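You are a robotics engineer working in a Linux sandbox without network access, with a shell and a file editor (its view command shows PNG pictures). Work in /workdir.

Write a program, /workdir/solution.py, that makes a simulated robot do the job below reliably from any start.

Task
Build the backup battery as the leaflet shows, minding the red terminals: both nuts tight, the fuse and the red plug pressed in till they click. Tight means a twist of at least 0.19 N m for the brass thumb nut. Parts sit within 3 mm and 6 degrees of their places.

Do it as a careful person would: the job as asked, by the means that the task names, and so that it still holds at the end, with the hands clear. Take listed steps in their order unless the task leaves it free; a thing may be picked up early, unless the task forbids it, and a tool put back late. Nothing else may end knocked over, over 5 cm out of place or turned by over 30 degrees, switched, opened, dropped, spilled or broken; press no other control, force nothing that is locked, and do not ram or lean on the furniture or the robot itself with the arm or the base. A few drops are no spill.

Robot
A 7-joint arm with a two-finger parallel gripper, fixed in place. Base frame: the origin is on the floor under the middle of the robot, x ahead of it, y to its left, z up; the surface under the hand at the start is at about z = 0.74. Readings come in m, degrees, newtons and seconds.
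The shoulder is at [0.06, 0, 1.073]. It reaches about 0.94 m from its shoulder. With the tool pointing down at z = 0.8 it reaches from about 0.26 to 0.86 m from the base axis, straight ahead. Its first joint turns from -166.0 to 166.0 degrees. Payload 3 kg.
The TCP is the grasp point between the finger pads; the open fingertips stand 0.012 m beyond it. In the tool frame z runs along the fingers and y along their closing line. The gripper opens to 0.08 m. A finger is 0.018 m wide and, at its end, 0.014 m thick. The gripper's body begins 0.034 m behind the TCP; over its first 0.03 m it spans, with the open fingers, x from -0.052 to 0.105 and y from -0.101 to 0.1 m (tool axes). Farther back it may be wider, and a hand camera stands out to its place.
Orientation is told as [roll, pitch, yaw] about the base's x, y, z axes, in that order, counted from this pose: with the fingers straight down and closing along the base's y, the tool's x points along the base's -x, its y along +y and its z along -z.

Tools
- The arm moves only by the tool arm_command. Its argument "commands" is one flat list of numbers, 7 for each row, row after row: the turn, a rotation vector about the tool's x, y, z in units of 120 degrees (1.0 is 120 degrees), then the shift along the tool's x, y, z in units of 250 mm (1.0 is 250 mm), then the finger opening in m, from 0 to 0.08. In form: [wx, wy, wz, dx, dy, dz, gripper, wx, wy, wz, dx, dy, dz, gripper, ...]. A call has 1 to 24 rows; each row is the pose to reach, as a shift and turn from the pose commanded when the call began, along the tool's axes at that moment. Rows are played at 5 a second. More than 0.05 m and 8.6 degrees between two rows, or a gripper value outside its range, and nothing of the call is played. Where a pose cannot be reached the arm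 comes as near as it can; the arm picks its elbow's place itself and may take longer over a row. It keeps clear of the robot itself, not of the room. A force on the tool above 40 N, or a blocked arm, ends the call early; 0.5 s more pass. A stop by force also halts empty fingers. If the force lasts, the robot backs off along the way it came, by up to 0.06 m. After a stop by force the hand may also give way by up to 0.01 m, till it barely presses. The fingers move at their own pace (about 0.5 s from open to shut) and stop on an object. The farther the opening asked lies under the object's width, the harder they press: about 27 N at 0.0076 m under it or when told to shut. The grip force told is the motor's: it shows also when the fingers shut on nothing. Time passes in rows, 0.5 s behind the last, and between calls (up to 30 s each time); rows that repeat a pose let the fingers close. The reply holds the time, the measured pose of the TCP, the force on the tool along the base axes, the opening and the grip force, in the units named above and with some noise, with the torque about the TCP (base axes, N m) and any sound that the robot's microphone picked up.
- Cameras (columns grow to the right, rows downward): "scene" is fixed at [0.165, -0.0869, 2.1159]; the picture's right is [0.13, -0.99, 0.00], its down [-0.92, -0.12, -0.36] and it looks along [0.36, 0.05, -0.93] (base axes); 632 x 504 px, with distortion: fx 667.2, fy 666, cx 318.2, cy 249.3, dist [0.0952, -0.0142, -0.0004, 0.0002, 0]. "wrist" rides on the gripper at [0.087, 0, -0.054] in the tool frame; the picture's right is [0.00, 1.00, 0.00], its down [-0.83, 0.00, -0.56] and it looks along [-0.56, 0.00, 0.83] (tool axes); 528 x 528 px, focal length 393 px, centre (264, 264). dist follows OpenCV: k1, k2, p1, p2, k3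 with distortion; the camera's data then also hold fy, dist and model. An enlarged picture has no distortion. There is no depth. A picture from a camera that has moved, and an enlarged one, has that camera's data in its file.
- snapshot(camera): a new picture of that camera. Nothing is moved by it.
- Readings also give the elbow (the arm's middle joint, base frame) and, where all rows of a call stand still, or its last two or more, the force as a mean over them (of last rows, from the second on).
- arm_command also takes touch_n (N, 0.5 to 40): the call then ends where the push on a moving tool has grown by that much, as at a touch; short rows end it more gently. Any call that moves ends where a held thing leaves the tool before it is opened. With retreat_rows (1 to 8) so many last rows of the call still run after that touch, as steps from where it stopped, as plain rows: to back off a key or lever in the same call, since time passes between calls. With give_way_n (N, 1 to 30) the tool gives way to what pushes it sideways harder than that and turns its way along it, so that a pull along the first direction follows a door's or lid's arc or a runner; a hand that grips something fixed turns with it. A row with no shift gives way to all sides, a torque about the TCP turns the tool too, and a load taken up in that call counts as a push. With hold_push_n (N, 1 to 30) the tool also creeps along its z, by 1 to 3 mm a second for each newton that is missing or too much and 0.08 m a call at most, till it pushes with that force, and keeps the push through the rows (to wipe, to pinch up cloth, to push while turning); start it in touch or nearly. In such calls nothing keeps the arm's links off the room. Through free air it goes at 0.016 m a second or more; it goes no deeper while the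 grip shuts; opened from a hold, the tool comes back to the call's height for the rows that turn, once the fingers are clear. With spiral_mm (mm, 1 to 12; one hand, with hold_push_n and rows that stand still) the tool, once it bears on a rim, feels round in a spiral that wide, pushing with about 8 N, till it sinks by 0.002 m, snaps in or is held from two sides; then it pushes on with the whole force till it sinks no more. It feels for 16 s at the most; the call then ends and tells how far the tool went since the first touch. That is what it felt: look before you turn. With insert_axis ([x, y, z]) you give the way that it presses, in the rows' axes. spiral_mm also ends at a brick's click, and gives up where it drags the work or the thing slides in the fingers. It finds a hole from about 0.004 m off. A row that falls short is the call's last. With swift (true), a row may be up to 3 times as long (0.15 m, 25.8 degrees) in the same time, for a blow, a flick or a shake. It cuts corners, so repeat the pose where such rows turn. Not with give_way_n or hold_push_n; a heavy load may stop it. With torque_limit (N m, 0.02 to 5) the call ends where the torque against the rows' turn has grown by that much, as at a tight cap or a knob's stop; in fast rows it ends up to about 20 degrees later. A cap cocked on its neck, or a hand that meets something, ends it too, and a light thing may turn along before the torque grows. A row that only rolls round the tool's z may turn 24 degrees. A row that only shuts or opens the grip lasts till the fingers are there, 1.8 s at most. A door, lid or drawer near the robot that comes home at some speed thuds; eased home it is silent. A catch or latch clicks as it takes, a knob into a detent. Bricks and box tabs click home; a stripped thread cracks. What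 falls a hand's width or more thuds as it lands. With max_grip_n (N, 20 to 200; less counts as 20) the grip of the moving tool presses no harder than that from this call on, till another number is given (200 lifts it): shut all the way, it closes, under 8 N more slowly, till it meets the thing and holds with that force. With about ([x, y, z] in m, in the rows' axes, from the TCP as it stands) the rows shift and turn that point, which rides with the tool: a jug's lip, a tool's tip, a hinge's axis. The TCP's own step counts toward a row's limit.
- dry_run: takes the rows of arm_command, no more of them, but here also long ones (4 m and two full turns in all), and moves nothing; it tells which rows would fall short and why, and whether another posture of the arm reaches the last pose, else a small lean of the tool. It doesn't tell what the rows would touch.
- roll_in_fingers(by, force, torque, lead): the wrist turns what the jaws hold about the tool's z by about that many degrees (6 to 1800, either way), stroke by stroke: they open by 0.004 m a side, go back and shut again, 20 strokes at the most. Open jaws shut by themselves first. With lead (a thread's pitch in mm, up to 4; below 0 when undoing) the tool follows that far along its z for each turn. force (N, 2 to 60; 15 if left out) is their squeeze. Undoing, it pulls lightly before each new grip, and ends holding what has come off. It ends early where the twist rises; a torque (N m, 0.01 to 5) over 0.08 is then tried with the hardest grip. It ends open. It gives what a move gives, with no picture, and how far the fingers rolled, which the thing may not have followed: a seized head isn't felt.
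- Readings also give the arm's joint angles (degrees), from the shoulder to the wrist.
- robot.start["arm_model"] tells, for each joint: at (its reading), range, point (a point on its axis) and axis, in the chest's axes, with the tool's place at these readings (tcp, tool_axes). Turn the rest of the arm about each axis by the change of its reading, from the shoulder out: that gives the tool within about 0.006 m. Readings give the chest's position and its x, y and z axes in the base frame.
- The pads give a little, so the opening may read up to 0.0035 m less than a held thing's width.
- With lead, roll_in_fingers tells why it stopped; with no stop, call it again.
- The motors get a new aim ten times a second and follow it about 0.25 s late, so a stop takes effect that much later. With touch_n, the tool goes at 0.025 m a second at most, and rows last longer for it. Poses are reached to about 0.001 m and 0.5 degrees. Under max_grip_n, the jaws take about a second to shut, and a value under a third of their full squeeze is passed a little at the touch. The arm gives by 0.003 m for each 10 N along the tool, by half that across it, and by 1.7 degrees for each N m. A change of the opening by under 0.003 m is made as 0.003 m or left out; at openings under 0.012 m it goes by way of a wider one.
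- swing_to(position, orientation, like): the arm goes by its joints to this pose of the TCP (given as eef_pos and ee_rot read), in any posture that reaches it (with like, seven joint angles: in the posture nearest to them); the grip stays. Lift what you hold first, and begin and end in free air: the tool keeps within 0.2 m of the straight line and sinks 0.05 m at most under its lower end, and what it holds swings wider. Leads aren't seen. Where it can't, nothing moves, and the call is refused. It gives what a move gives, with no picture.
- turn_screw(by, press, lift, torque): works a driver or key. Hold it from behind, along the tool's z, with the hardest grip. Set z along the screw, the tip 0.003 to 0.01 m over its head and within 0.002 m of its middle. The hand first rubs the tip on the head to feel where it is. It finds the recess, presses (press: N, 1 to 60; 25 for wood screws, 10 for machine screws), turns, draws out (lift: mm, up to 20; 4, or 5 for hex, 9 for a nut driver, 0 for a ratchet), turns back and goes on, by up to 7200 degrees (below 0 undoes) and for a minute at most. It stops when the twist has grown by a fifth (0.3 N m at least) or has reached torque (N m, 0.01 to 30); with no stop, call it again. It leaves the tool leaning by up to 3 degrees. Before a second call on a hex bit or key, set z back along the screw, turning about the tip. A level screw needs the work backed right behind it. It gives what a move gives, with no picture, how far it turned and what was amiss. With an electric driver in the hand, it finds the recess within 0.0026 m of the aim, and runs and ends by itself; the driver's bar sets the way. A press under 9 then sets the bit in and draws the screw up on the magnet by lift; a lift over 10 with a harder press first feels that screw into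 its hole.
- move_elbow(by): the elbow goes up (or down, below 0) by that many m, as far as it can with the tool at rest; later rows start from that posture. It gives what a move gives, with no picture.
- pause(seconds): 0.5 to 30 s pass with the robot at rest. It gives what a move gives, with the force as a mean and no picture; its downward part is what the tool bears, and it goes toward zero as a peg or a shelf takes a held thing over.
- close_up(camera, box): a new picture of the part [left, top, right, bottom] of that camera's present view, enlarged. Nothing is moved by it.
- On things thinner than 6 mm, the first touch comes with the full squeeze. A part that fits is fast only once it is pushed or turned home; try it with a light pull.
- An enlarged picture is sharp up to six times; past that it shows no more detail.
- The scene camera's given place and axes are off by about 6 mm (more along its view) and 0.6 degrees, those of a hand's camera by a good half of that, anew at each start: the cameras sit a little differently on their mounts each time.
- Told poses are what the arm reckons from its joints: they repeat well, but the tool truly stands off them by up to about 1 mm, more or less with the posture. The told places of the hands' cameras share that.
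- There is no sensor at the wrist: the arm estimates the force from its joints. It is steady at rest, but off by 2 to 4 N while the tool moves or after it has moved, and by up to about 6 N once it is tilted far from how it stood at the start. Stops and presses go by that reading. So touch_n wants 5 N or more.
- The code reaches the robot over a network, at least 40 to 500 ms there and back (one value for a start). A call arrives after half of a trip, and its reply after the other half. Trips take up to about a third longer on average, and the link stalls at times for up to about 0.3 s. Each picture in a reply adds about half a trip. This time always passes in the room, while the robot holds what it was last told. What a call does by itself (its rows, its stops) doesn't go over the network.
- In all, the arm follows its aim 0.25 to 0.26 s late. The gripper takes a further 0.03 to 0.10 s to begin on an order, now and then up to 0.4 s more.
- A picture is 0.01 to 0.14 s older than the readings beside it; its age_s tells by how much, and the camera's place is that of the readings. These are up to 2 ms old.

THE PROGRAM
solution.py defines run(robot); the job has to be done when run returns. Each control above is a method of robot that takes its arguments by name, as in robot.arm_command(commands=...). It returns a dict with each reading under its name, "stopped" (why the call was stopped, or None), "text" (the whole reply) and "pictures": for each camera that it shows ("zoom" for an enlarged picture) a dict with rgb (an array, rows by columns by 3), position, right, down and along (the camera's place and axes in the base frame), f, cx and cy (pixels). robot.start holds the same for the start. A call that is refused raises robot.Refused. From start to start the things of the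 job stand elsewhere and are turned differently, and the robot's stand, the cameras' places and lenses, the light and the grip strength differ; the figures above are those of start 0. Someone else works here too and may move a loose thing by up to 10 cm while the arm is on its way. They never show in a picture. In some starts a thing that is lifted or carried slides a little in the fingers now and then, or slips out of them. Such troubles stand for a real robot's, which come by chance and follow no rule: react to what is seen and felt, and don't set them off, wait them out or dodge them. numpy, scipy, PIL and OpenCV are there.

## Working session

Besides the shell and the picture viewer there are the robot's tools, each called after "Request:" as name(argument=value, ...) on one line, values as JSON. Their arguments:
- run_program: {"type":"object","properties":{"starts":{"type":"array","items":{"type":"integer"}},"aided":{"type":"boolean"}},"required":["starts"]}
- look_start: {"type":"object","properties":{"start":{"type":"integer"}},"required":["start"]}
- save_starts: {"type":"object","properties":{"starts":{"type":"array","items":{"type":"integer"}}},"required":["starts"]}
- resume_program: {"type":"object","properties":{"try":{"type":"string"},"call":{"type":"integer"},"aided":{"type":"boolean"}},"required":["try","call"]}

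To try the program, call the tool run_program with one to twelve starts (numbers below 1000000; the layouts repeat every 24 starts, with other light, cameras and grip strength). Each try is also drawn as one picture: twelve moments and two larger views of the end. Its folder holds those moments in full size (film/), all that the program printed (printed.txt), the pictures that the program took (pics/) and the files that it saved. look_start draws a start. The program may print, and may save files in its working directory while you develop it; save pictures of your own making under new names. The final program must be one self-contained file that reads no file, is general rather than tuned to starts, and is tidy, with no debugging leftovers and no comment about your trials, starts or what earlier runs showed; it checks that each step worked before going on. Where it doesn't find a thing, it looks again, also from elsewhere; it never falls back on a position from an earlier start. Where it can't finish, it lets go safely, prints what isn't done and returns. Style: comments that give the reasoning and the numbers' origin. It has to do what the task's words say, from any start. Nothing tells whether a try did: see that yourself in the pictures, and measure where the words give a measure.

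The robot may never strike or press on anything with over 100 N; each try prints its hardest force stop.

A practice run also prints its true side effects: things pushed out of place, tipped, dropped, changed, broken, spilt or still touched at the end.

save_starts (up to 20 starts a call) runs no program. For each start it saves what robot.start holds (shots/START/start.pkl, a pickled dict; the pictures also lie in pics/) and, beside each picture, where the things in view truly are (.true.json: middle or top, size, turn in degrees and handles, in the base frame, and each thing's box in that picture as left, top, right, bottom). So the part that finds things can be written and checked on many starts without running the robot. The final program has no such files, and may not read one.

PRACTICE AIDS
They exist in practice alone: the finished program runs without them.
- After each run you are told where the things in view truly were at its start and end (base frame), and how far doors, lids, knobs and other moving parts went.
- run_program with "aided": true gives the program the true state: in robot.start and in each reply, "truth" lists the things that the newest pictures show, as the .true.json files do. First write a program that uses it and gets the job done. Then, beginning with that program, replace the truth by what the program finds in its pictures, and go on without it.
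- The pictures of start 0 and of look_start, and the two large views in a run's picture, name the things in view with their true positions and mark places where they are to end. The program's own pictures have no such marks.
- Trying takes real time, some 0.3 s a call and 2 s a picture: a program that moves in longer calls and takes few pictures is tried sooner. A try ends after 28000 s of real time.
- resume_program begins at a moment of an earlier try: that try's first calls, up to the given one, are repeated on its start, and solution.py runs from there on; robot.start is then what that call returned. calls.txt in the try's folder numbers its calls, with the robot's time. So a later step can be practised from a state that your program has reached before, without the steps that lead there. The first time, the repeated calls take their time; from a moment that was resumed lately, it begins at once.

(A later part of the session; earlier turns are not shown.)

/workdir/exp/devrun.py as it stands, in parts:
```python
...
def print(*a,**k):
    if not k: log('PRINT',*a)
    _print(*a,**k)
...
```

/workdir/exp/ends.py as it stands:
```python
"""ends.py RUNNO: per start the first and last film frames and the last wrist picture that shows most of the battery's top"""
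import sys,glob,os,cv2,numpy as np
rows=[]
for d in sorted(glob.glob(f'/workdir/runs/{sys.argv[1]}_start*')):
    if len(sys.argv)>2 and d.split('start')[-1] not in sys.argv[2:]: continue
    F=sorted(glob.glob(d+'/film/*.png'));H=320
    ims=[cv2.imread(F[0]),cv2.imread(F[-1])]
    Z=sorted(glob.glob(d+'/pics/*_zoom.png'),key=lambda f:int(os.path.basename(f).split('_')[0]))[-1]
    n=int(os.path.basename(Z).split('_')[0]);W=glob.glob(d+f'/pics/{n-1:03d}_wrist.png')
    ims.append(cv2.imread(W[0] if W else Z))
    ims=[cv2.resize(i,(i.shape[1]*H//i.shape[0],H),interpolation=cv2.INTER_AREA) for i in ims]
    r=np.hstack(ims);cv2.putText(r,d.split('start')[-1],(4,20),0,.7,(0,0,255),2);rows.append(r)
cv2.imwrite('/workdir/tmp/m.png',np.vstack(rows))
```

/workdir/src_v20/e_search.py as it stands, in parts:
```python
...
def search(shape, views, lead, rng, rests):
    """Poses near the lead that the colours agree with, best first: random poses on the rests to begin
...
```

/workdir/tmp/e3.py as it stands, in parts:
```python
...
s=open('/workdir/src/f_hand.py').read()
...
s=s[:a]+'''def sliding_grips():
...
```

```bash
cd /workdir && ls exp && cat exp/devrun.py && cat exp/hooks.py | head -120; ls runs/*/log.txt | wc -l
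```

```text
aidstat.py
base0.py
base1.py
cellgrips.py
chaos.py
colourdata.py
colourdata_main.py
dev.py
devrun.py
dimfit.py
dims.py
divtest.py
divver.py
divver2.py
dropsim.py
dropsim_main.py
dropstat.py
e20.py
e21.py
e22.py
e23.py
e24.py
e25.py
e30.py
e31.py
e32.py
e33.py
e34.py
e35.py
e36.py
ed.py
edge62.py
ends.py
fitcol.py
fitdims.py
flatsim.py
full.py
fusesim.py
highgrip.py
hooks.py
inspsim.py
label.py
linksim.py
load.py
m.py
ortho.py
plansim.py
plansim_main.py
pm.py
replay.py
replay_main.py
resume.py
resurvey.py
runpics.py
slidestat.py
slipstat.py
spike.py
spike2.py
spike3.py
spikestat.py
spots.py
stop7.py
t268.py
tidy206.py
tidysim.py
tidytest.py
tight.py
tight2.py
topview.py
underlid.py
v273.py
v273b.py
why.py
import os,pickle,time,sys,traceback,copy
exec(open('/workdir/exp/dev.py').read())
np.set_printoptions(precision=2,suppress=True,linewidth=170)
START=os.getcwd().split('start')[-1]
LOG=open('log.txt','w');T0=time.time();J=[None];NV=[0]
def log(*a): print(f'[{J[0].arm.robot.n if J[0] else 0:4d} {J[0].arm.state["t"] if J[0] else 0:6.1f}]',*a,file=LOG,flush=True)
_print=print
def print(*a,**k):
    if not k: log('PRINT',*a)
    _print(*a,**k)
class Counting:
    def __init__(s,r,start=None,n=0): s.r=r;s.start=start or r.start;s.n=n;s.Refused=r.Refused;s.truth=s.start.get('truth')
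    def __getattr__(s,k):
        def f(**a):
            try: r=getattr(s.r,k)(**a)
            except s.Refused as e: log('   REFUSED',k,str(e)[:200],a if k=='swing_to' else '',J[0].arm.q,J[0].arm.T[:3,3]);raise
            s.n+=1
            if r.get('truth'): s.truth=r['truth']
            extra=[l for l in r['text'].split('\n') if l.split(':')[0] not in KNOWN] if k not in('snapshot','close_up') else []
            if r.get('stopped') or extra: log('   !',k,str(r.get('stopped'))[:110],'F',r.get('wrist_force'),'g',r.get('opening'),r.get('heard'),[e for e in extra if not e.startswith('stopped')])
            return r
        return f
KNOWN={'t','eef_pos','ee_rot','wrist_force','mean force','torque','opening','grip_force','joint angles','elbow','chest position','chest axes',"joints allow a turn about the tool's z of",'truth','stops so far'}
def six(D): return f'{D[:3,3]*1e3}mm {np.degrees(rotvec_of(D[:3,:3]))}deg'
def after(cls,name):
    def deco(f):
        old=getattr(cls,name)
        def new(self,*a,**k):
            pre=f(self,*a,**k)
            if pre is not None: next(pre)
            r=old(self,*a,**k)
            if pre is not None:
                try: pre.send(r)
                except StopIteration: pass
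            return r
        setattr(cls,name,new)
    return deco
def save(views,things,others,tag):
    NV[0]+=1;n=f'v{J[0].arm.robot.n:04d}_{tag}'
    cv2.imwrite(n+'.jpg',np.hstack([draw(v,things,others) for v in views[:2]])[...,::-1])
def pic(v): return dict(rgb=v.rgb,position=v.told[:3,3],right=v.told[:3,0],down=v.told[:3,1],along=v.told[:3,2],f=v.f,cx=v.middle[0],cy=v.middle[1])
def checkpoint(job,tag):
    b=job.bench
    pickle.dump(dict(n=job.arm.robot.n,start=job.arm.robot.start,mount=b.optics.mount,white=b.optics.white,margin=b.margin,
      things=[(t.name,t.T,t.shape.size,[(pic(v),[c.T for c in v.cover[:2]]) for v in t.views[:3]] if t not in b.built else []) for t in b.things],built=[b.things.index(t) for t in b.built if t in b.things],asked=job.arm.asked,aim=job.arm.aim),open(f'cp_{tag}.pkl','wb'))
    log('checkpoint',tag,'real',round(time.time()-T0))
def restore(robot,path):
    c=pickle.load(open(path,'rb'));job=globals().get('_Job',Job)(Counting(robot,c['start'],c['n']));b=job.bench;J[0]=job
    b.optics.mount,b.optics.white,b.margin=c['mount'],c['white'],c['margin']
    for name,T,size,views in c['things']:
        b.things.append(Thing(name,SHAPES.get(name) or Shape([block("table",0,29,size[0]/MM,60,0,305)]),T))
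        b.things[-1].views=[View(p,b.optics,[Thing('finger',FINGER,T) for T in cov]) for p,cov in views]
    b.built=[b.things[k] for k in c['built']];job.arm.asked=c['asked']
    if robot.start is not c['start']: job.arm.call('pause',c['aim'],seconds=.5)
    return job
@after(Planner,'plan')
def _(s,parts,seat):
    t=time.time();r=yield
    if not r: log('plan',seat.label,'NONE %.1fs'%(time.time()-t));return
    part,g,st=r
    A=part.T@g.poses[0];B=st.T@g.poses[0]
    log('plan',seat.label,'at',part.middle,'w',g.widths[0]*1e3,'tcp',g.poses[0][:3,3]*1e3,'lean %.0f>%.0f'%(angle_between(A[:3,2],-UP),angle_between(B[:3,2],-UP)),'seat' if st.seat else 'slot' if st.in_holder else f'table {st.T[:3,3]} tilt {angle_between(st.T[:3,2],UP):.0f}>{angle_between(st.rest.T[:3,2],UP):.0f}','cost %.1f'%g.costs[0],'%.1fs'%(time.time()-t))
@after(Planner,'replan')
def _(s,seat,regrip):
    st=yield
    log('replan',regrip,None if not st else 'seat' if st.seat else f'table {st.T[:3,3]}')
LAST={}
@after(Bench,'locate')
def _(s,*a,**k):
    LAST['locate']=yield
_adjust=adjust
def adjust(*a,**k):
    LAST['adjust']=r=_adjust(*a,**k)
    if a[0][0].name=='nut' and a[4][2]==.01 and a[4][0]==.5: log('   nut %.2f'%r,(inv(J[0].bench.built[0].T)@a[0][0].T)[:3,3]*1e3-(0,0,LID_Z))
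    return r
@after(Bench,'sight_holder')
def _(s,views):
    h=s.named('holder')[0];old=h.T;e=yield
    log('  holder %.2f'%e,six(inv(old)@h.T));save(views,[h]+views[0].cover[2:],s.things,'hold')
@after(Bench,'shows')
def _(s,*a):
    LAST['shows']=yield
@after(Bench,'look')
def _(s,*a,**k):
    LAST['views']=yield
@after(Bench,'inspect')
def _(s,part):
    old=part.T;yield
    log('  inspect',np.array(LAST['locate']),six(inv(old)@part.T),'lift %.1f tilt %.0f'%(part.lift*1e3,angle_between(part.T[:3,2],UP)));save(part.views,[part],s.things,'insp')
@after(Bench,'sight_load')
def _(s,views):
    old=s.in_hand;yield
    log('  load %.2f'%s.load_edges,six(inv(old)@s.in_hand),'g',s.arm.opening,s.arm.state['grip_force'])
    if len(views)==1: save(views,[s.load()],s.things,'load')
@after(Bench,'sight_battery')
def _(s,views,closely=()):
    old=s.built[0].T;e=yield
    log('  battery %.2f'%e,six(inv(old)@s.built[0].T));save(views,s.built+views[0].cover[2:],s.things,'bat')
@after(Bench,'recover')
def _(s,thing):
    old=thing.middle;log('  recover',thing.name,old,'shows',LAST.get('shows'))
    if 'views' in LAST: save(LAST['views'],[t for t in s.things if t.name!='leaflet'],s.things,'lost')
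    yield
    log('  found',thing.middle,np.array(LAST['locate']),'lift %.1f tilt %.0f'%(thing.lift*1e3,angle_between(thing.T[:3,2],UP)))
    if thing.views: save(thing.views,[thing],s.things,'found')
@after(Job,'sits')
def _(s,part,seat,stop=0):
    r=yield
    if np.linalg.norm(part.middle-seat_pose(seat,s.bench.built)[:3,3])<.075 and (not r or part in s.bench.things): log('  sits' if r else '  SITS NOT',six(inv(seat_pose(seat,s.bench.built))@nearest_twin(part.name,part.T,seat_pose(seat,s.bench.built))))
@after(Job,'verify')
def _(s,part,seat,stop=0):
    r=yield
    log('VERIFY',seat.label,r,'%.2f'%LAST['adjust'],'%.2f'%LAST['shows'][0]);save(LAST['views'],[part],s.bench.things,'ver')
@after(Job,'slide')
def _(s,g,way):
    A=s.bench.built[0].T@g.poses[0];log('SLIDE',way*1e3,'tcp',g.poses[0][:3,3]*1e3,'lean %.0f'%angle_between(A[:3,2],-UP));yield
    log('  slid',s.slid*1e3)
@after(Job,'place')
def _(s,seat):
    checkpoint(s,str(s.done));yield
@after(Arm,'roll')
def _(s,angles,jaws=None,**o):
    r=yield
    if o: log('   tight?',not r,s.state['torque'][2],s.state['wrist_force'])
@after(Bench,'survey')
def _(b):
    yield
    log('mount',six(b.optics.mount),'grip',b.arm.state['grip_force'])
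    for t in b.things: log('   ',versus(t,[]))
@after(Job,'shove')
def _(s,part,g,way):
    A=part.T@g.poses[0];old=part.middle;log('SHOVE',part.name,old,way*1e3,'lean %.0f'%angle_between(A[:3,2],-UP));yield
    log('  shoved',(part.middle-old)*1e3)
@after(Bench,'reconsider')
def _(s,d):
    log('RECONSIDER',[t.middle for t in d],[t.middle for t in s.named('leaflet')]);yield
    log('  now',[(t.name,t.middle) for t in s.things if t not in s.built and (t in d or t.name=='leaflet')],len(s.things))
@after(Bench,'review')
def _(s,point):
    log('REVIEW',point);yield
@after(Bench,'sight_stud')
def _(s,views,seat):
    old=s.built[0].T;yield
    log('  stud %.2f'%LAST['adjust'],(inv(old)@s.built[0].T)[:2,3]*1e3)
160
```

```bash
cd /workdir && cat exp/slipstat.py; echo ------; cat exp/dropstat.py; echo -----; grep -h -B6 -A5 "held thing left" runs/05[2-9]*/log.txt runs/06*/log.txt | cut -c1-210 | head -90
```

```text
import glob,re,numpy as np
V=lambda s:np.array(s.split(),float)
rows=[];slides=[]
for f in sorted(glob.glob('/workdir/runs/0[3-9]*/log.txt')):
    L=open(f).read().split('\n');name=None;grip=0
    for i,l in enumerate(L):
        m=re.search(r'\] plan (.*?) at \[(.*?)\] w ([\d.]+)',l)
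        if m: name=next(k for k in('cell','divider','link','lid','nut','fuse','plug') if k in m[1]);w=float(m[3])
        m=re.search(r'load ([\d.]+) \[(.*?)\]mm \[(.*?)\]deg g ([\d.]+) ([\d.]+)',l)
        if m:
            grip=float(m[5]);d=V(m[2])
            if np.linalg.norm(d)>6:
                nxt=next((x for x in L[i+1:i+12] if re.search('left the tool|VERIFY|PRINT|\] plan',x)),'')
                slides.append(f"{f[14:27]:14s}{name:8s} w{w:4.0f} e{m[1]} {d} g{m[4]} -> {nxt[14:80]}")
        if 'left the tool' in l and 'PRINT' not in l:
            blk='\n'.join(L[i:i+6]);a=re.search(r'recover (\w+) \[(.*?)\]',blk);b=re.search(r'found \[(.*?)\]',blk)
            phase='swing' if 'swing' in l else 'lift' if 'inspect' in L[i-1] else 'rows'
            if a: rows.append((a[1],phase,round(float(np.linalg.norm((V(b[1])-V(a[2]))[:2])),2) if b else 9,w,f[14:27]))
for n in('cell','divider','link','lid','nut','fuse','plug'):
    for ph in('lift','rows','swing'):
        r=[(x[2],x[3]) for x in rows if x[:2]==(n,ph)]
        if r: print(n,ph,' '.join('%.2f(w%.0f)'%x for x in sorted(r)))
print([x for x in rows if x[2]>.25]);print('\n'.join(slides));print(len(glob.glob('/workdir/runs/0[3-9]*/log.txt')))
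------
import glob,re,numpy as np
V=lambda s:np.array([float(x) for x in s.split()])
for f in sorted(glob.glob('/workdir/runs/*/log.txt')):
    run=f.split('/')[-2]
    if run[:3] in('033','036','044','046') or run<'030': continue
    L=open(f,errors='ignore').read().split('\n')
    for i,l in enumerate(L):
        if 'held thing left' not in l: continue
        kind='swing' if 'swing_to' in l else 'rows'
        rec=next((x for x in L[i:i+5] if ' recover ' in x),None)
        if not rec: print(run,kind,'?');continue
        m=re.search(r'recover (\w+) \[(.*?)\]',rec);j=L.index(rec)
        fo=re.search(r'found \[(.*?)\]',L[j+1]) 
        pl=next((k for k in range(i,0,-1) if ' plan ' in L[k]),0);pm=re.search(r'at \[(.*?)\] w (\S+).*lean (\d+)>(\d+) (\w+)',L[pl])
        ins=next((k for k in range(i,0,-1) if 'inspect' in L[k]),0)
        t=lambda x:float(x[6:12]);n=lambda x:int(x[1:5])
        d=np.linalg.norm((V(fo[1])-V(m[2]))[:2]) if fo else -1
        print(run[:3],run[9:].ljust(3),m[1].ljust(7),kind.ljust(5),'scatter %.2f'%d,'moved %.2f'%np.linalg.norm((V(pm[1])-V(m[2]))[:2]),'w',pm[2],pm[3],pm[4],'calls',n(l)-n(L[ins]),'t %.0f'%(t(l)-t(L[ins])),'thud' if 'thud' in l else '')
-----
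[ 883 1239.2]   inspect [0.91 0.63] [ 0.16  0.13 -0.5 ]mm [0.16 0.   0.05]deg lift -0.0 tilt 108
[ 893 1252.4]   load 0.70 [-0.55  0.4  -0.4 ]mm [-0.14  0.43  0.21]deg g 0.029 38.5
[ 898 1262.0]   load 0.58 [-0.67 -1.28  0.27]mm [-0.23 -0.21  0.03]deg g 0.029 37.8
[ 904 1271.3] plan the plug at [0.47 0.21 0.75] w 30.0 tcp [-12.24   0.    27.58] lean 30>78 seat cost 1.4 0.1s
[ 910 1280.6]   inspect [0.95 0.74] [0.33 1.06 0.8 ]mm [ 0.16 -0.3   0.21]deg lift -0.0 tilt 108
[ 920 1292.7]   load 0.65 [ 0.93 -0.32 -0.8 ]mm [-0.02  0.13  0.18]deg g 0.0289 37.7
[ 922 1295.6]    ! swing_to the held thing left the tool; the commanded pose is now the measured one F [-0.3, 2.3, -2.6] g 0.0 thud ['heard: thud']
[ 923 1300.7]   recover plug [0.54 0.16 0.75] shows (np.float64(0.0), np.float64(0.0))
[ 931 1310.0]   found [0.58 0.06 0.75] [0.95 0.61] lift -0.0 tilt 108
[ 931 1310.0] PRINT the plug: the plug slipped out of the fingers
[ 931 1310.0] plan the plug at [0.58 0.06 0.75] w 38.0 tcp [ 4.12 -0.   17.04] lean 0>0 table [0.47 0.23 0.75] tilt 108>108 cost 8.4 20.0s
[ 936 1339.1]   inspect [0.93 0.63] [ 0.02 -0.02  0.06]mm [-0.33 -0.    0.11]deg lift -0.0 tilt 108
--
[  80  121.2]   sits [ 1.34 -0.38  0.87]mm [-0.16 -0.64  0.02]deg
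[  80  121.2] VERIFY cell 1 True 0.62 0.68
[  80  121.2] checkpoint 1 real 169
[  80  121.2] plan cell 3 at [0.62 0.33 0.79] w 56.0 tcp [ 0.   0.  85.8] lean 0>0 seat cost 0.3 1.7s
[  86  131.8]   inspect [0.61 0.51] [ 0.14  0.4  -0.88]mm [-0.11  0.28 -0.54]deg lift -1.0 tilt 0
[  96  144.6]   load 0.62 [ 0.03 -0.49  0.73]mm [0.05 0.25 0.15]deg g 0.0558 28.1
[  98  147.0]    ! swing_to the held thing left the tool; the commanded pose is now the measured one F [4.3, -8.7, 0.8] g 0.0 thud ['heard: thud']
[  99  149.8]   recover cell [0.64 0.27 0.79] shows (np.float64(0.0), np.float64(0.0))
[ 108  162.4]   found [0.63 0.32 0.79] [0.72 0.63] lift -0.0 tilt 0
[ 108  162.4] PRINT cell 3: the cell slipped out of the fingers
[ 108  162.4] plan cell 3 at [0.63 0.32 0.79] w 56.0 tcp [ 0.   0.  85.8] lean 0>0 seat cost 0.3 1.0s
[ 113  172.3]   inspect [0.69 0.51] [-0.24 -0.06 -0.84]mm [-0.17  0.32  0.02]deg lift -1.0 tilt 0
--
[ 219  311.4]   sits [1.55 0.55 0.93]mm [ 0.2  -0.91 -0.02]deg
[ 219  311.4] VERIFY cell 4 True 0.61 0.67
[ 219  311.4] checkpoint 4 real 342
[ 219  311.4] plan the left divider at [0.68 0.08 0.8 ] w 16.0 tcp [-0.29  0.   92.78] lean 6>6 seat cost 0.0 2.0s
[ 225  324.1]   inspect [0.87 0.58] [-0.66 -0.21 -0.21]mm [ 0.22  1.8  -0.16]deg lift 5.6 tilt 2
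[ 235  337.0]   load 0.72 [  1.07   0.51 -18.17]mm [ 0.   -0.5   0.15]deg g 0.0149 27.9
[ 237  339.3]    ! swing_to the held thing left the tool; the commanded pose is now the measured one F [1.2, -0.5, 0.4] g 0.0 thud, thud ['heard: thud, thud']
[ 238  340.9]    ! arm_command None F [1.3, 0.5, -0.8] g 0.0595 thud ['heard: thud']
[ 238  342.5]   recover divider [ 0.64 -0.08  0.79] shows (np.float64(0.8041608977729089), np.float64(1.1333083807859894))
[ 289  409.3] PRINT the left divider: a divider is nowhere to be seen
[ 289  409.3] plan the left divider at [0.67 0.12 0.8 ] w 16.0 tcp [-0.29  0.   92.78] lean 6>6 seat cost 0.0 1.3s
[ 294  422.1]   inspect [0.97 0.57] [-0.25 -0.21 -0.86]mm [ 0.25 -1.27 -0.19]deg lift 5.0 tilt 1
--
[ 233  334.3]   battery 0.43 [-0.15  0.07  0.06]mm [0.02 0.08 0.01]deg
[ 233  334.3]   sits [-0.44  0.08  0.24]mm [ 0.46 -0.4   0.34]deg
[ 233  334.3] VERIFY the left divider True 0.70 0.95
[ 233  334.3] checkpoint 5 real 361
[ 233  334.3] plan the middle divider at [0.65 0.19 0.8 ] w 16.0 tcp [-0.29  0.   92.78] lean 6>6 seat cost 0.0 1.2s
[ 238  340.9]   inspect [0.85 0.46] [ 1.54 -0.09  0.  ]mm [ 0.    0.   -0.21]deg lift 6.0 tilt 0
[ 246  350.9]    ! arm_command stopped in row 2: the held thing left the tool; the commanded pose is now the measured one F [1.1, -1.8, 1.1] g 0.0 None []
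[ 247  354.3]   recover divider [0.65 0.19 0.79] shows (np.float64(0.8900550672852501), np.float64(1.8132297827868855))
[ 257  367.6]   found [0.65 0.19 0.8 ] [0.8  0.55] lift 5.9 tilt 3
[ 257  367.6] PRINT the middle divider: the divider slipped out of the fingers
[ 257  367.6] plan the middle divider at [0.65 0.19 0.8 ] w 16.0 tcp [-0.29  0.   92.78] lean 3>6 seat cost 0.0 1.2s
[ 262  378.5]   inspect [0.79 0.34] [4.18 0.17 0.15]mm [ 0.38 -3.38 -0.34]deg lift 6.0 tilt 0
--
[ 332  465.7]   sits [0.54 0.39 0.17]mm [ 0.14  0.31 -0.19]deg
[ 332  465.7] VERIFY the right divider True 0.64 0.89
[ 332  465.7] checkpoint 7 real 485
[ 332  465.7] plan the rear link at [ 0.44 -0.06  0.75] w 14.0 tcp [-0.   -1.83 26.61] lean 12>12 seat cost 1.0 1.1s
[ 337  474.2]   inspect [0.77 0.64] [ 0.09  0.34 -0.  ]mm [0. 0. 0.]deg lift -0.0 tilt 0
[ 347  487.3]   load 0.83 [-0.94 -1.02 -0.05]mm [ 0.01  0.22 -0.01]deg g 0.013 43.3
[ 348  487.3]    ! arm_command stopped in row 3: the held thing left the tool; the commanded pose is now the measured one F [0.0, -1.5, -0.7] g 0.0 thud ['heard: thud']
[ 349  490.8]   recover link [ 0.44 -0.06  0.75] shows (np.float64(0.0), np.float64(0.0))
[ 358  500.7]   found [ 0.47 -0.06  0.75] [0.86 0.65] lift -0.0 tilt 90
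[ 358  500.7] PRINT the rear link: the link slipped out of the fingers
[ 358  500.7] plan the rear link at [ 0.46 -0.37  0.75] w 14.0 tcp [ 0.    1.83 26.61] lean 12>12 seat cost 1.0 0.9s
[ 363  511.8]   inspect [0.78 0.62] [0.47 0.01 0.  ]mm [-0.    0.   -0.65]deg lift -0.0 tilt 0
--
[ 689  983.2] plan the right nut at [ 0.53 -0.02  0.75] w 25.0 tcp [ 0.   0.  18.8] lean 0>0 seat cost 0.6 0.5s
[ 693  986.0]   recover nut [ 0.53 -0.02  0.75] shows (np.float64(-0.999999220641364), np.float64(2.366351454540565))
[ 703  999.4]   found [0.51 0.04 0.75] [0.49 0.69] lift -0.0 tilt 0
[ 703  999.4] PRINT the right nut: the nut isn't where it was
[ 703  999.4] plan the right nut at [0.51 0.04 0.75] w 25.0 tcp [ 0.   0.  18.8] lean 0>0 seat cost 0.6 0.4s
[ 708 1010.2]   inspect [0.61 0.71] [-0.48 -0.34 -0.  ]mm [-0.  0. -0.]deg lift -0.0 tilt 0
[ 716 1021.5]    ! arm_command stopped in row 3: the held thing left the tool; the commanded pose is now the measured one F [0.8, -0.9, 0.9] g 0.0 None []
[ 717 1023.0]    ! arm_command None F [0.8, -0.9, 0.9] g 0.0602 thud, thud ['heard: thud, thud']
[ 717 1024.6]   recover nut [0.51 0.04 0.75] shows (np.float64(-0.9999590960228263), np.float64(0.007799556055298242))
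[ 769 1098.0] PRINT the right nut: a nut is nowhere to be seen
[ 769 1098.0] plan the right nut NONE 0.0s
[ 769 1098.0] RECONSIDER [] [array([0.93, 0.25, 0.86])]
--
[  80  127.6]   sits [1.46 0.17 0.63]mm [ 0.24 -0.92 -0.1 ]deg
[  80  127.6] VERIFY cell 1 True 0.61 0.67
[  80  127.6] checkpoint 1 real 168
[  80  127.6] plan cell 3 at [0.16 0.58 0.79] w 56.0 tcp [ 0.   0.  85.8] lean 0>0 seat cost 0.3 1.6s
[  86  141.8]   inspect [0.47 0.38] [ 0.94  2.47 -0.61]mm [-0.69  0.23  0.69]deg lift -1.0 tilt 1
[  96  155.0]   load 0.58 [ 0.63  1.93 -1.04]mm [-0.28  0.65  0.08]deg g 0.0558 44.8
[  97  155.0]    ! arm_command stopped in row 4: the held thing left the tool; the commanded pose is now the measured one F [-0.5, -1.1, -1.0] g 0.0 thud ['heard: thud']
[  98  158.9]   recover cell [0.15 0.59 0.79] shows (np.float64(0.7631551510321795), np.float64(1.0164706632071434))
[ 107  171.6]   found [0.26 0.6  0.79] [0.84 0.61] lift -1.0 tilt 65
[ 107  171.6] PRINT cell 3: the cell slipped out of the fingers
[ 107  171.6] plan cell 3 at [0.4  0.42 0.79] w 56.0 tcp [ 0.   0.  85.8] lean 0>0 seat cost 0.3 0.8s
[ 112  178.8]   inspect [0.57 0.41] [ 1.18  0.16 -0.77]mm [-0.3   0.36  0.39]deg lift -1.0 tilt 0
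```

```bash
cd /workdir && python3 exp/dropstat.py | sort -k4,4 -k6,6n
```

```text
035_start101 rows ?
035_start104 rows ?
053_start125 rows ?
053_start98 rows ?
052 74  nut     rows  scatter -1.00 moved 0.00 w 25.0 0 0 calls 8 t 11 
031 31  nut     rows  scatter 0.00 moved 0.00 w 25.0 0 0 calls 9 t 12 
040 50  nut     rows  scatter 0.00 moved 0.00 w 25.0 0 0 calls 11 t 14 thud
049 67  nut     rows  scatter 0.00 moved 0.00 w 25.0 6 6 calls 8 t 10 
037 13  nut     rows  scatter 0.01 moved 0.00 w 25.0 6 6 calls 9 t 14 
035 107 lid     rows  scatter 0.02 moved 0.01 w 12.0 36 38 calls 9 t 12 
041 107 lid     rows  scatter 0.02 moved 0.60 w 64.0 45 48 calls 14 t 36 
049 70  lid     rows  scatter 0.02 moved 0.00 w 12.0 16 12 calls 9 t 11 
047 65  lid     rows  scatter 0.04 moved 0.00 w 12.0 18 12 calls 11 t 13 thud
047 65  nut     rows  scatter 0.04 moved 0.01 w 25.0 18 50 calls 11 t 13 thud
053 124 nut     rows  scatter 0.06 moved 0.00 w 25.0 0 0 calls 9 t 11 
037 15  nut     rows  scatter 0.09 moved 0.00 w 25.0 6 6 calls 11 t 14 
047 65  nut     rows  scatter 0.21 moved 0.00 w 25.0 1 0 calls 11 t 13 thud
053 124 nut     swing scatter 0.03 moved 0.01 w 25.0 18 50 calls 12 t 15 thud
031 29  lid     swing scatter 0.08 moved 0.02 w 12.0 8 36 calls 12 t 14 thud
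032 29  nut     swing scatter 0.12 moved 0.11 w 25.0 0 0 calls 12 t 14 thud
043 62  cell    rows  scatter -1.00 moved 0.00 w 56.0 36 54 calls 13 t 23 thud
032 29  cell    rows  scatter 0.00 moved 0.00 w 56.0 6 6 calls 9 t 10 
034 80  link    rows  scatter 0.00 moved 0.00 w 14.0 6 6 calls 9 t 12 thud
041 36  fuse    rows  scatter 0.00 moved 0.43 w 56.0 18 18 calls 8 t 10 
041 36  link    rows  scatter 0.00 moved 0.00 w 14.0 12 12 calls 8 t 10 
042 107 link    rows  scatter 0.00 moved 0.01 w 14.0 12 12 calls 8 t 10 
049 72  link    rows  scatter 0.00 moved 0.48 w 14.0 0 0 calls 13 t 18 thud
053 96  cell    rows  scatter 0.00 moved 0.00 w 56.0 12 12 calls 8 t 11 
066 264 cell    rows  scatter 0.00 moved 0.00 w 56.0 0 0 calls 9 t 12 
030 24  link    rows  scatter 0.01 moved 0.01 w 14.0 12 12 calls 9 t 11 
031 32  cell    rows  scatter 0.01 moved 0.00 w 56.0 18 18 calls 9 t 11 
053 121 cell    rows  scatter 0.01 moved 0.00 w 56.0 12 12 calls 8 t 10 
053 98  plug    rows  scatter 0.01 moved 0.01 w 30.0 6 6 calls 9 t 10 
059 226 cell    rows  scatter 0.01 moved 0.17 w 56.0 0 0 calls 15 t 18 
052 74  link    rows  scatter 0.03 moved 0.00 w 14.0 12 12 calls 11 t 13 thud
052 77  fuse    rows  scatter 0.05 moved 0.09 w 29.0 17 72 calls 12 t 15 thud
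035 101 cell    rows  scatter 0.07 moved 0.00 w 56.0 6 6 calls 9 t 10 
053 121 cell    rows  scatter 0.07 moved 0.00 w 56.0 0 0 calls 9 t 10 
053 96  link    rows  scatter 0.08 moved 0.00 w 14.0 12 12 calls 9 t 12 
035 101 cell    rows  scatter 0.09 moved 0.00 w 56.0 6 6 calls 9 t 11 
035 107 cell    rows  scatter 0.09 moved 0.00 w 56.0 6 6 calls 9 t 12 
039 23  cell    rows  scatter 0.09 moved 0.43 w 27.0 6 6 calls 13 t 19 thud
066 264 cell    rows  scatter 0.09 moved 0.00 w 56.0 12 12 calls 9 t 11 
031 27  cell    rows  scatter 0.10 moved 0.08 w 56.0 18 18 calls 11 t 12 thud
040 53  cell    rows  scatter 0.10 moved 0.07 w 56.0 18 18 calls 8 t 10 
066 260 cell    rows  scatter 0.10 moved 0.38 w 56.0 6 6 calls 19 t 38 thud
047 65  cell    rows  scatter 0.11 moved 0.00 w 56.0 6 6 calls 9 t 12 thud
052 77  cell    rows  scatter 0.11 moved 0.01 w 56.0 0 0 calls 11 t 13 thud
053 124 cell    rows  scatter 0.11 moved 0.05 w 56.0 12 12 calls 12 t 16 thud
039 22  link    rows  scatter 0.12 moved 0.04 w 14.0 54 36 calls 12 t 14 
040 50  plug    rows  scatter 0.12 moved 0.05 w 30.0 24 68 calls 12 t 17 thud
042 36  cell    rows  scatter 0.16 moved 0.21 w 56.0 6 6 calls 11 t 12 thud
042 36  cell    rows  scatter 0.16 moved 0.21 w 56.0 6 6 calls 11 t 14 
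042 107 cell    rows  scatter 0.20 moved 0.00 w 56.0 6 6 calls 11 t 13 thud
066 260 cell    rows  scatter 0.46 moved 0.04 w 56.0 6 6 calls 12 t 17 thud
039 23  link    swing scatter 0.00 moved 0.14 w 14.0 12 12 calls 12 t 16 thud
039 22  fuse    swing scatter 0.02 moved 0.04 w 29.0 24 66 calls 12 t 14 thud
052 72  cell    swing scatter 0.05 moved 0.06 w 56.0 0 0 calls 12 t 15 thud
034 73  plug    swing scatter 0.06 moved 0.22 w 30.0 6 6 calls 12 t 14 thud
034 73  cell    swing scatter 0.07 moved 0.03 w 56.0 12 12 calls 12 t 14 thud
038 18  link    swing scatter 0.07 moved 0.11 w 14.0 12 12 calls 12 t 17 thud
030 24  link    swing scatter 0.08 moved 0.21 w 14.0 0 0 calls 12 t 14 thud
037 13  cell    swing scatter 0.09 moved 0.18 w 56.0 6 6 calls 12 t 18 thud
066 250 cell    swing scatter 0.09 moved 0.08 w 56.0 12 12 calls 12 t 16 thud
040 53  cell    swing scatter 0.10 moved 0.07 w 56.0 18 18 calls 12 t 16 thud
052 67  plug    swing scatter 0.11 moved 0.09 w 30.0 30 78 calls 12 t 15 thud
035 101 cell    swing scatter 0.12 moved 0.09 w 27.0 18 72 calls 12 t 15 
039 22  link    swing scatter 0.12 moved 0.10 w 14.0 12 12 calls 12 t 14 thud
030 24  cell    swing scatter 0.13 moved 0.09 w 56.0 6 6 calls 12 t 14 thud
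032 29  plug    swing scatter 0.13 moved 0.13 w 30.0 0 0 calls 12 t 14 thud
066 250 cell    swing scatter 0.13 moved 0.02 w 27.0 12 12 calls 12 t 16 thud
035 101 cell    swing scatter 0.14 moved 0.06 w 56.0 6 6 calls 12 t 15 thud
035 107 cell    swing scatter 0.16 moved 0.09 w 56.0 18 18 calls 12 t 15 thud
066 260 cell    swing scatter 0.16 moved 0.08 w 56.0 12 12 calls 12 t 17 thud
037 13  cell    swing scatter 0.18 moved 0.12 w 56.0 12 12 calls 12 t 20 thud
043 62  cell    swing scatter 0.18 moved 0.21 w 27.0 6 6 calls 12 t 19 thud
031 29  cell    swing scatter 0.21 moved 0.14 w 56.0 6 6 calls 12 t 13 thud
034 73  cell    swing scatter 0.21 moved 0.01 w 27.0 36 54 calls 12 t 14 thud
052 74  divider rows  scatter 0.00 moved 0.00 w 16.0 6 6 calls 8 t 10 
042 36  divider rows  scatter 0.01 moved 0.04 w 16.0 5 6 calls 9 t 11 
052 77  divider rows  scatter 0.01 moved 0.00 w 16.0 24 66 calls 9 t 12 
066 273 divider rows  scatter 0.01 moved 0.01 w 56.0 15 15 calls 12 t 14 thud
066 260 divider rows  scatter 0.04 moved 0.18 w 16.0 1 0 calls 14 t 20 
049 67  divider rows  scatter 0.06 moved 0.00 w 16.0 6 6 calls 9 t 12 
053 96  divider rows  scatter 0.09 moved 0.00 w 16.0 6 6 calls 9 t 12 
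052 72  divider swing scatter -1.00 moved 0.16 w 16.0 6 6 calls 12 t 15 thud
035 107 divider swing scatter 0.00 moved 0.21 w 56.0 15 15 calls 13 t 16 thud
066 252 divider swing scatter 0.01 moved 0.02 w 56.0 15 15 calls 13 t 19 thud
```

```bash
cd /workdir && python3 exp/ends.py 068
```

```text
(no output)
```

View /workdir/tmp/m.png

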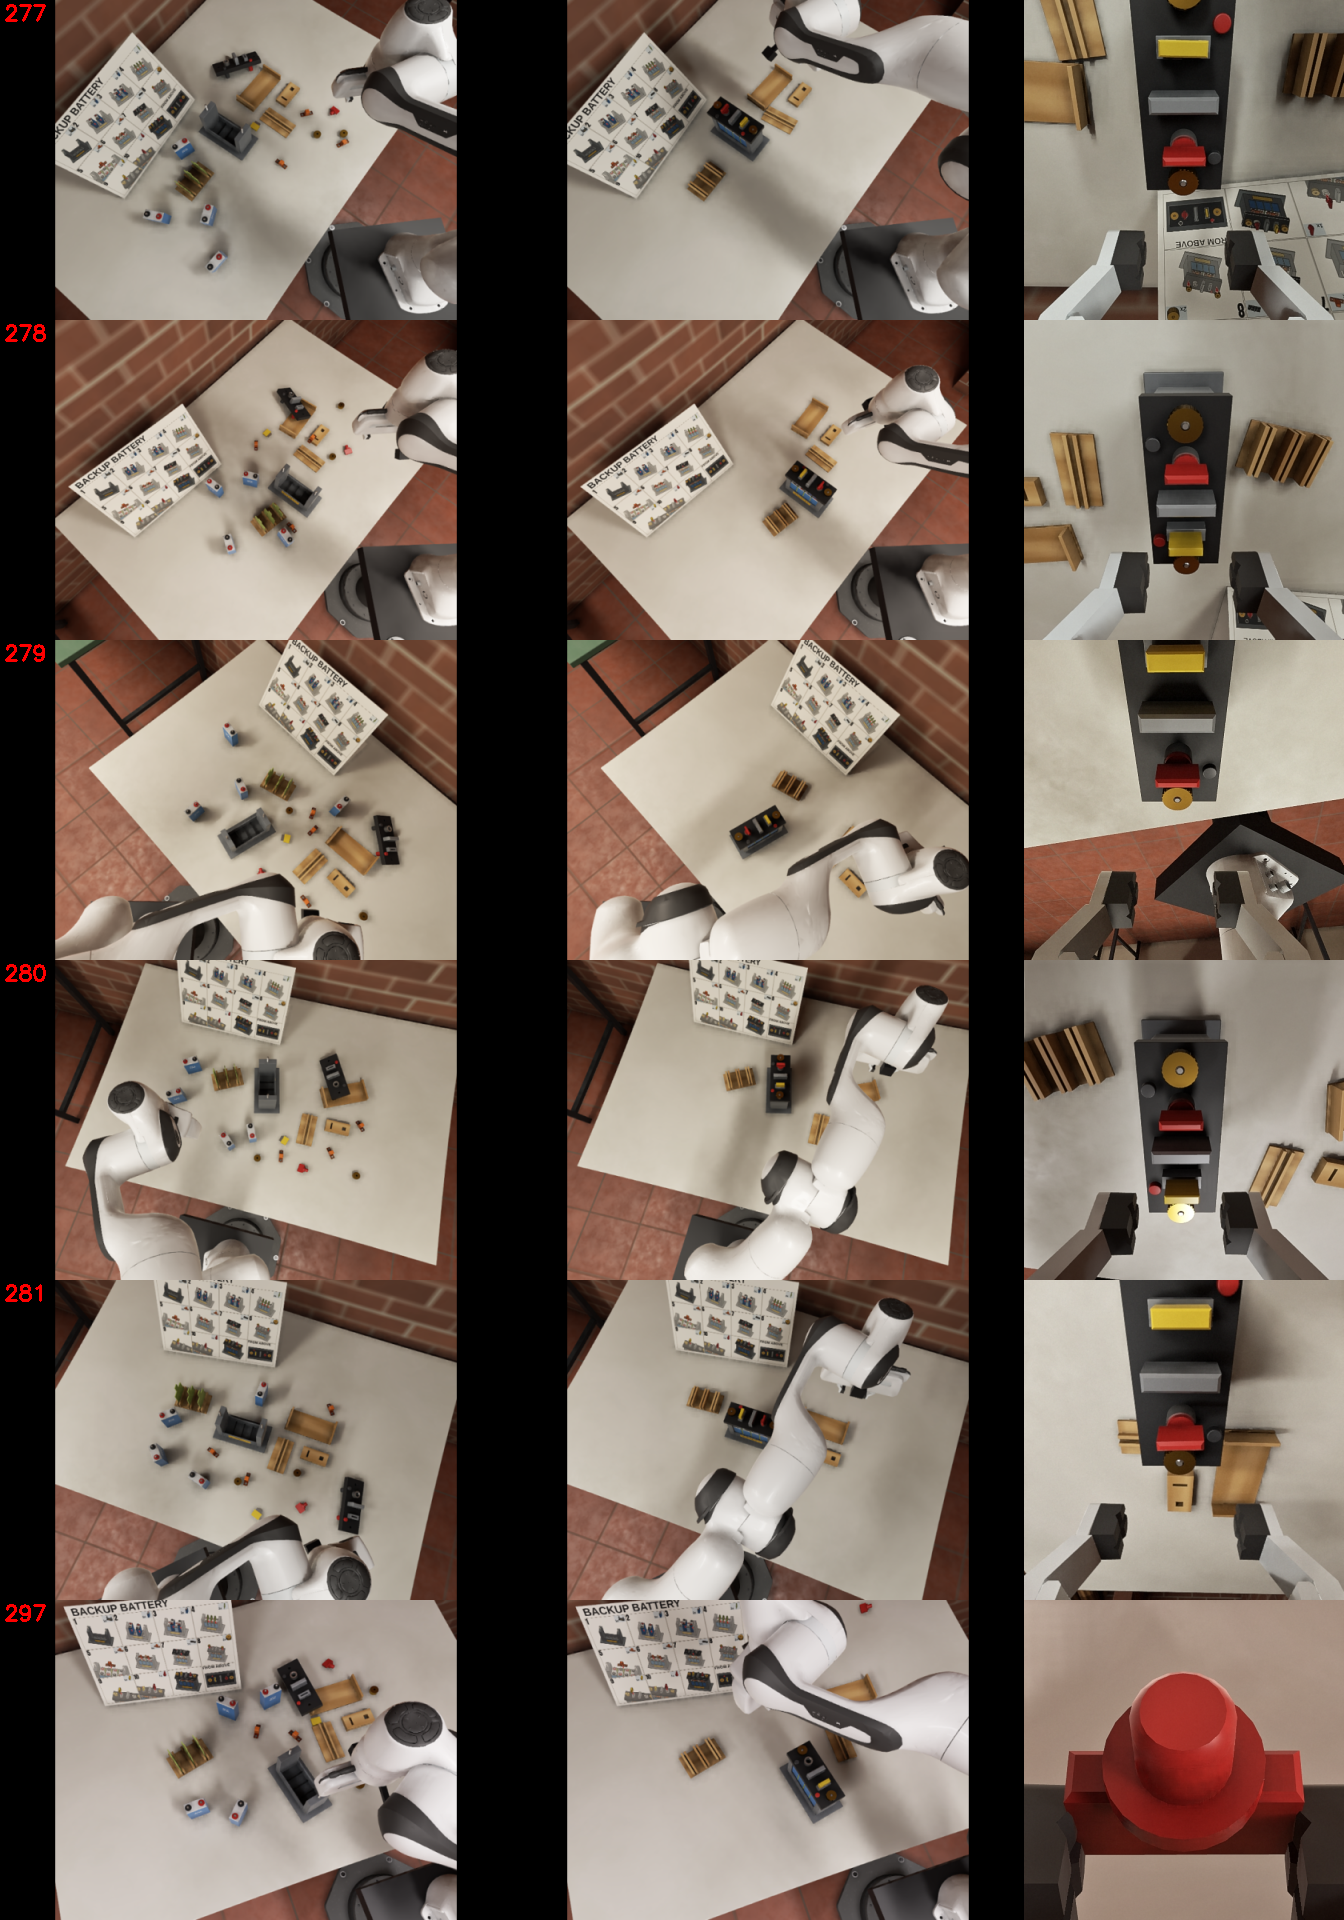

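```bash
cd /workdir && cat > exp/scatter2.py <<'E'
import glob,re,numpy as np
from scipy.stats import spearmanr
V=lambda s:np.array([float(x) for x in s.split()])
R=[]
for f in sorted(glob.glob('/workdir/runs/*/log.txt')):
    run=f.split('/')[-2]
    if run[:3] in('033','036','044','046') or run<'030': continue
    txt=open(f,errors='ignore').read();L=txt.split('\n')
    g=[float(x) for x in re.findall(r'load [\d.]+ .*? g [\d.]+ ([\d.]+)',txt)]
    if not g: continue
    for i,l in enumerate(L):
        if 'held thing left' not in l: continue
        kind='swing' if 'swing_to' in l else 'rows'
        rec=next((x for x in L[i:i+5] if ' recover ' in x),None)
        if not rec: continue
        m=re.search(r'recover (\w+) \[(.*?)\]',rec);j=L.index(rec)
        fo=re.search(r'found \[(.*?)\]',L[j+1])
        d=np.linalg.norm((V(fo[1])-V(m[2]))[:2]) if fo else .6
        R.append((m[1],kind,d,np.median(g),run,'thud' in l))
for kind in('rows','swing'):
    for sel,lab in((lambda r:True,'all'),(lambda r:r[0]=='cell','cell'),(lambda r:r[0]=='nut','nut')):
        X=np.array([(r[2],r[3]) for r in R if r[1]==kind and sel(r)])
        if len(X)>4: print(kind,lab,len(X),'median %.2f'%np.median(X[:,0]),'>0.2: %d'%(X[:,0]>.195).sum(),'rho %.2f p %.2f'%tuple(spearmanr(X[:,0],X[:,1])))
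print([(r[0],r[1],round(r[2],2),r[3]) for r in R if r[2]>.17]);print('grips',np.percentile([r[3] for r in R],[10,50,90]))
E
python3 exp/scatter2.py
```

```text
rows all 55 median 0.04 >0.2: 5 rho -0.03 p 0.83
rows cell 23 median 0.09 >0.2: 3 rho -0.49 p 0.02
rows nut 9 median 0.04 >0.2: 2 rho 0.49 p 0.19
swing all 29 median 0.11 >0.2: 3 rho 0.05 p 0.79
swing cell 15 median 0.13 >0.2: 2 rho 0.08 p 0.76
[('cell', 'swing', np.float64(0.21), np.float64(33.0)), ('cell', 'swing', np.float64(0.21), np.float64(29.0)), ('cell', 'swing', np.float64(0.18), np.float64(40.0)), ('cell', 'rows', np.float64(0.2), np.float64(27.1)), ('cell', 'swing', np.float64(0.18), np.float64(27.9)), ('cell', 'rows', 0.6, np.float64(27.9)), ('nut', 'rows', np.float64(0.21), np.float64(33.05)), ('divider', 'swing', 0.6, np.float64(28.0)), ('nut', 'rows', 0.6, np.float64(42.95)), ('cell', 'rows', np.float64(0.46), np.float64(29.0))]
grips [26.1  31.   44.33]
```

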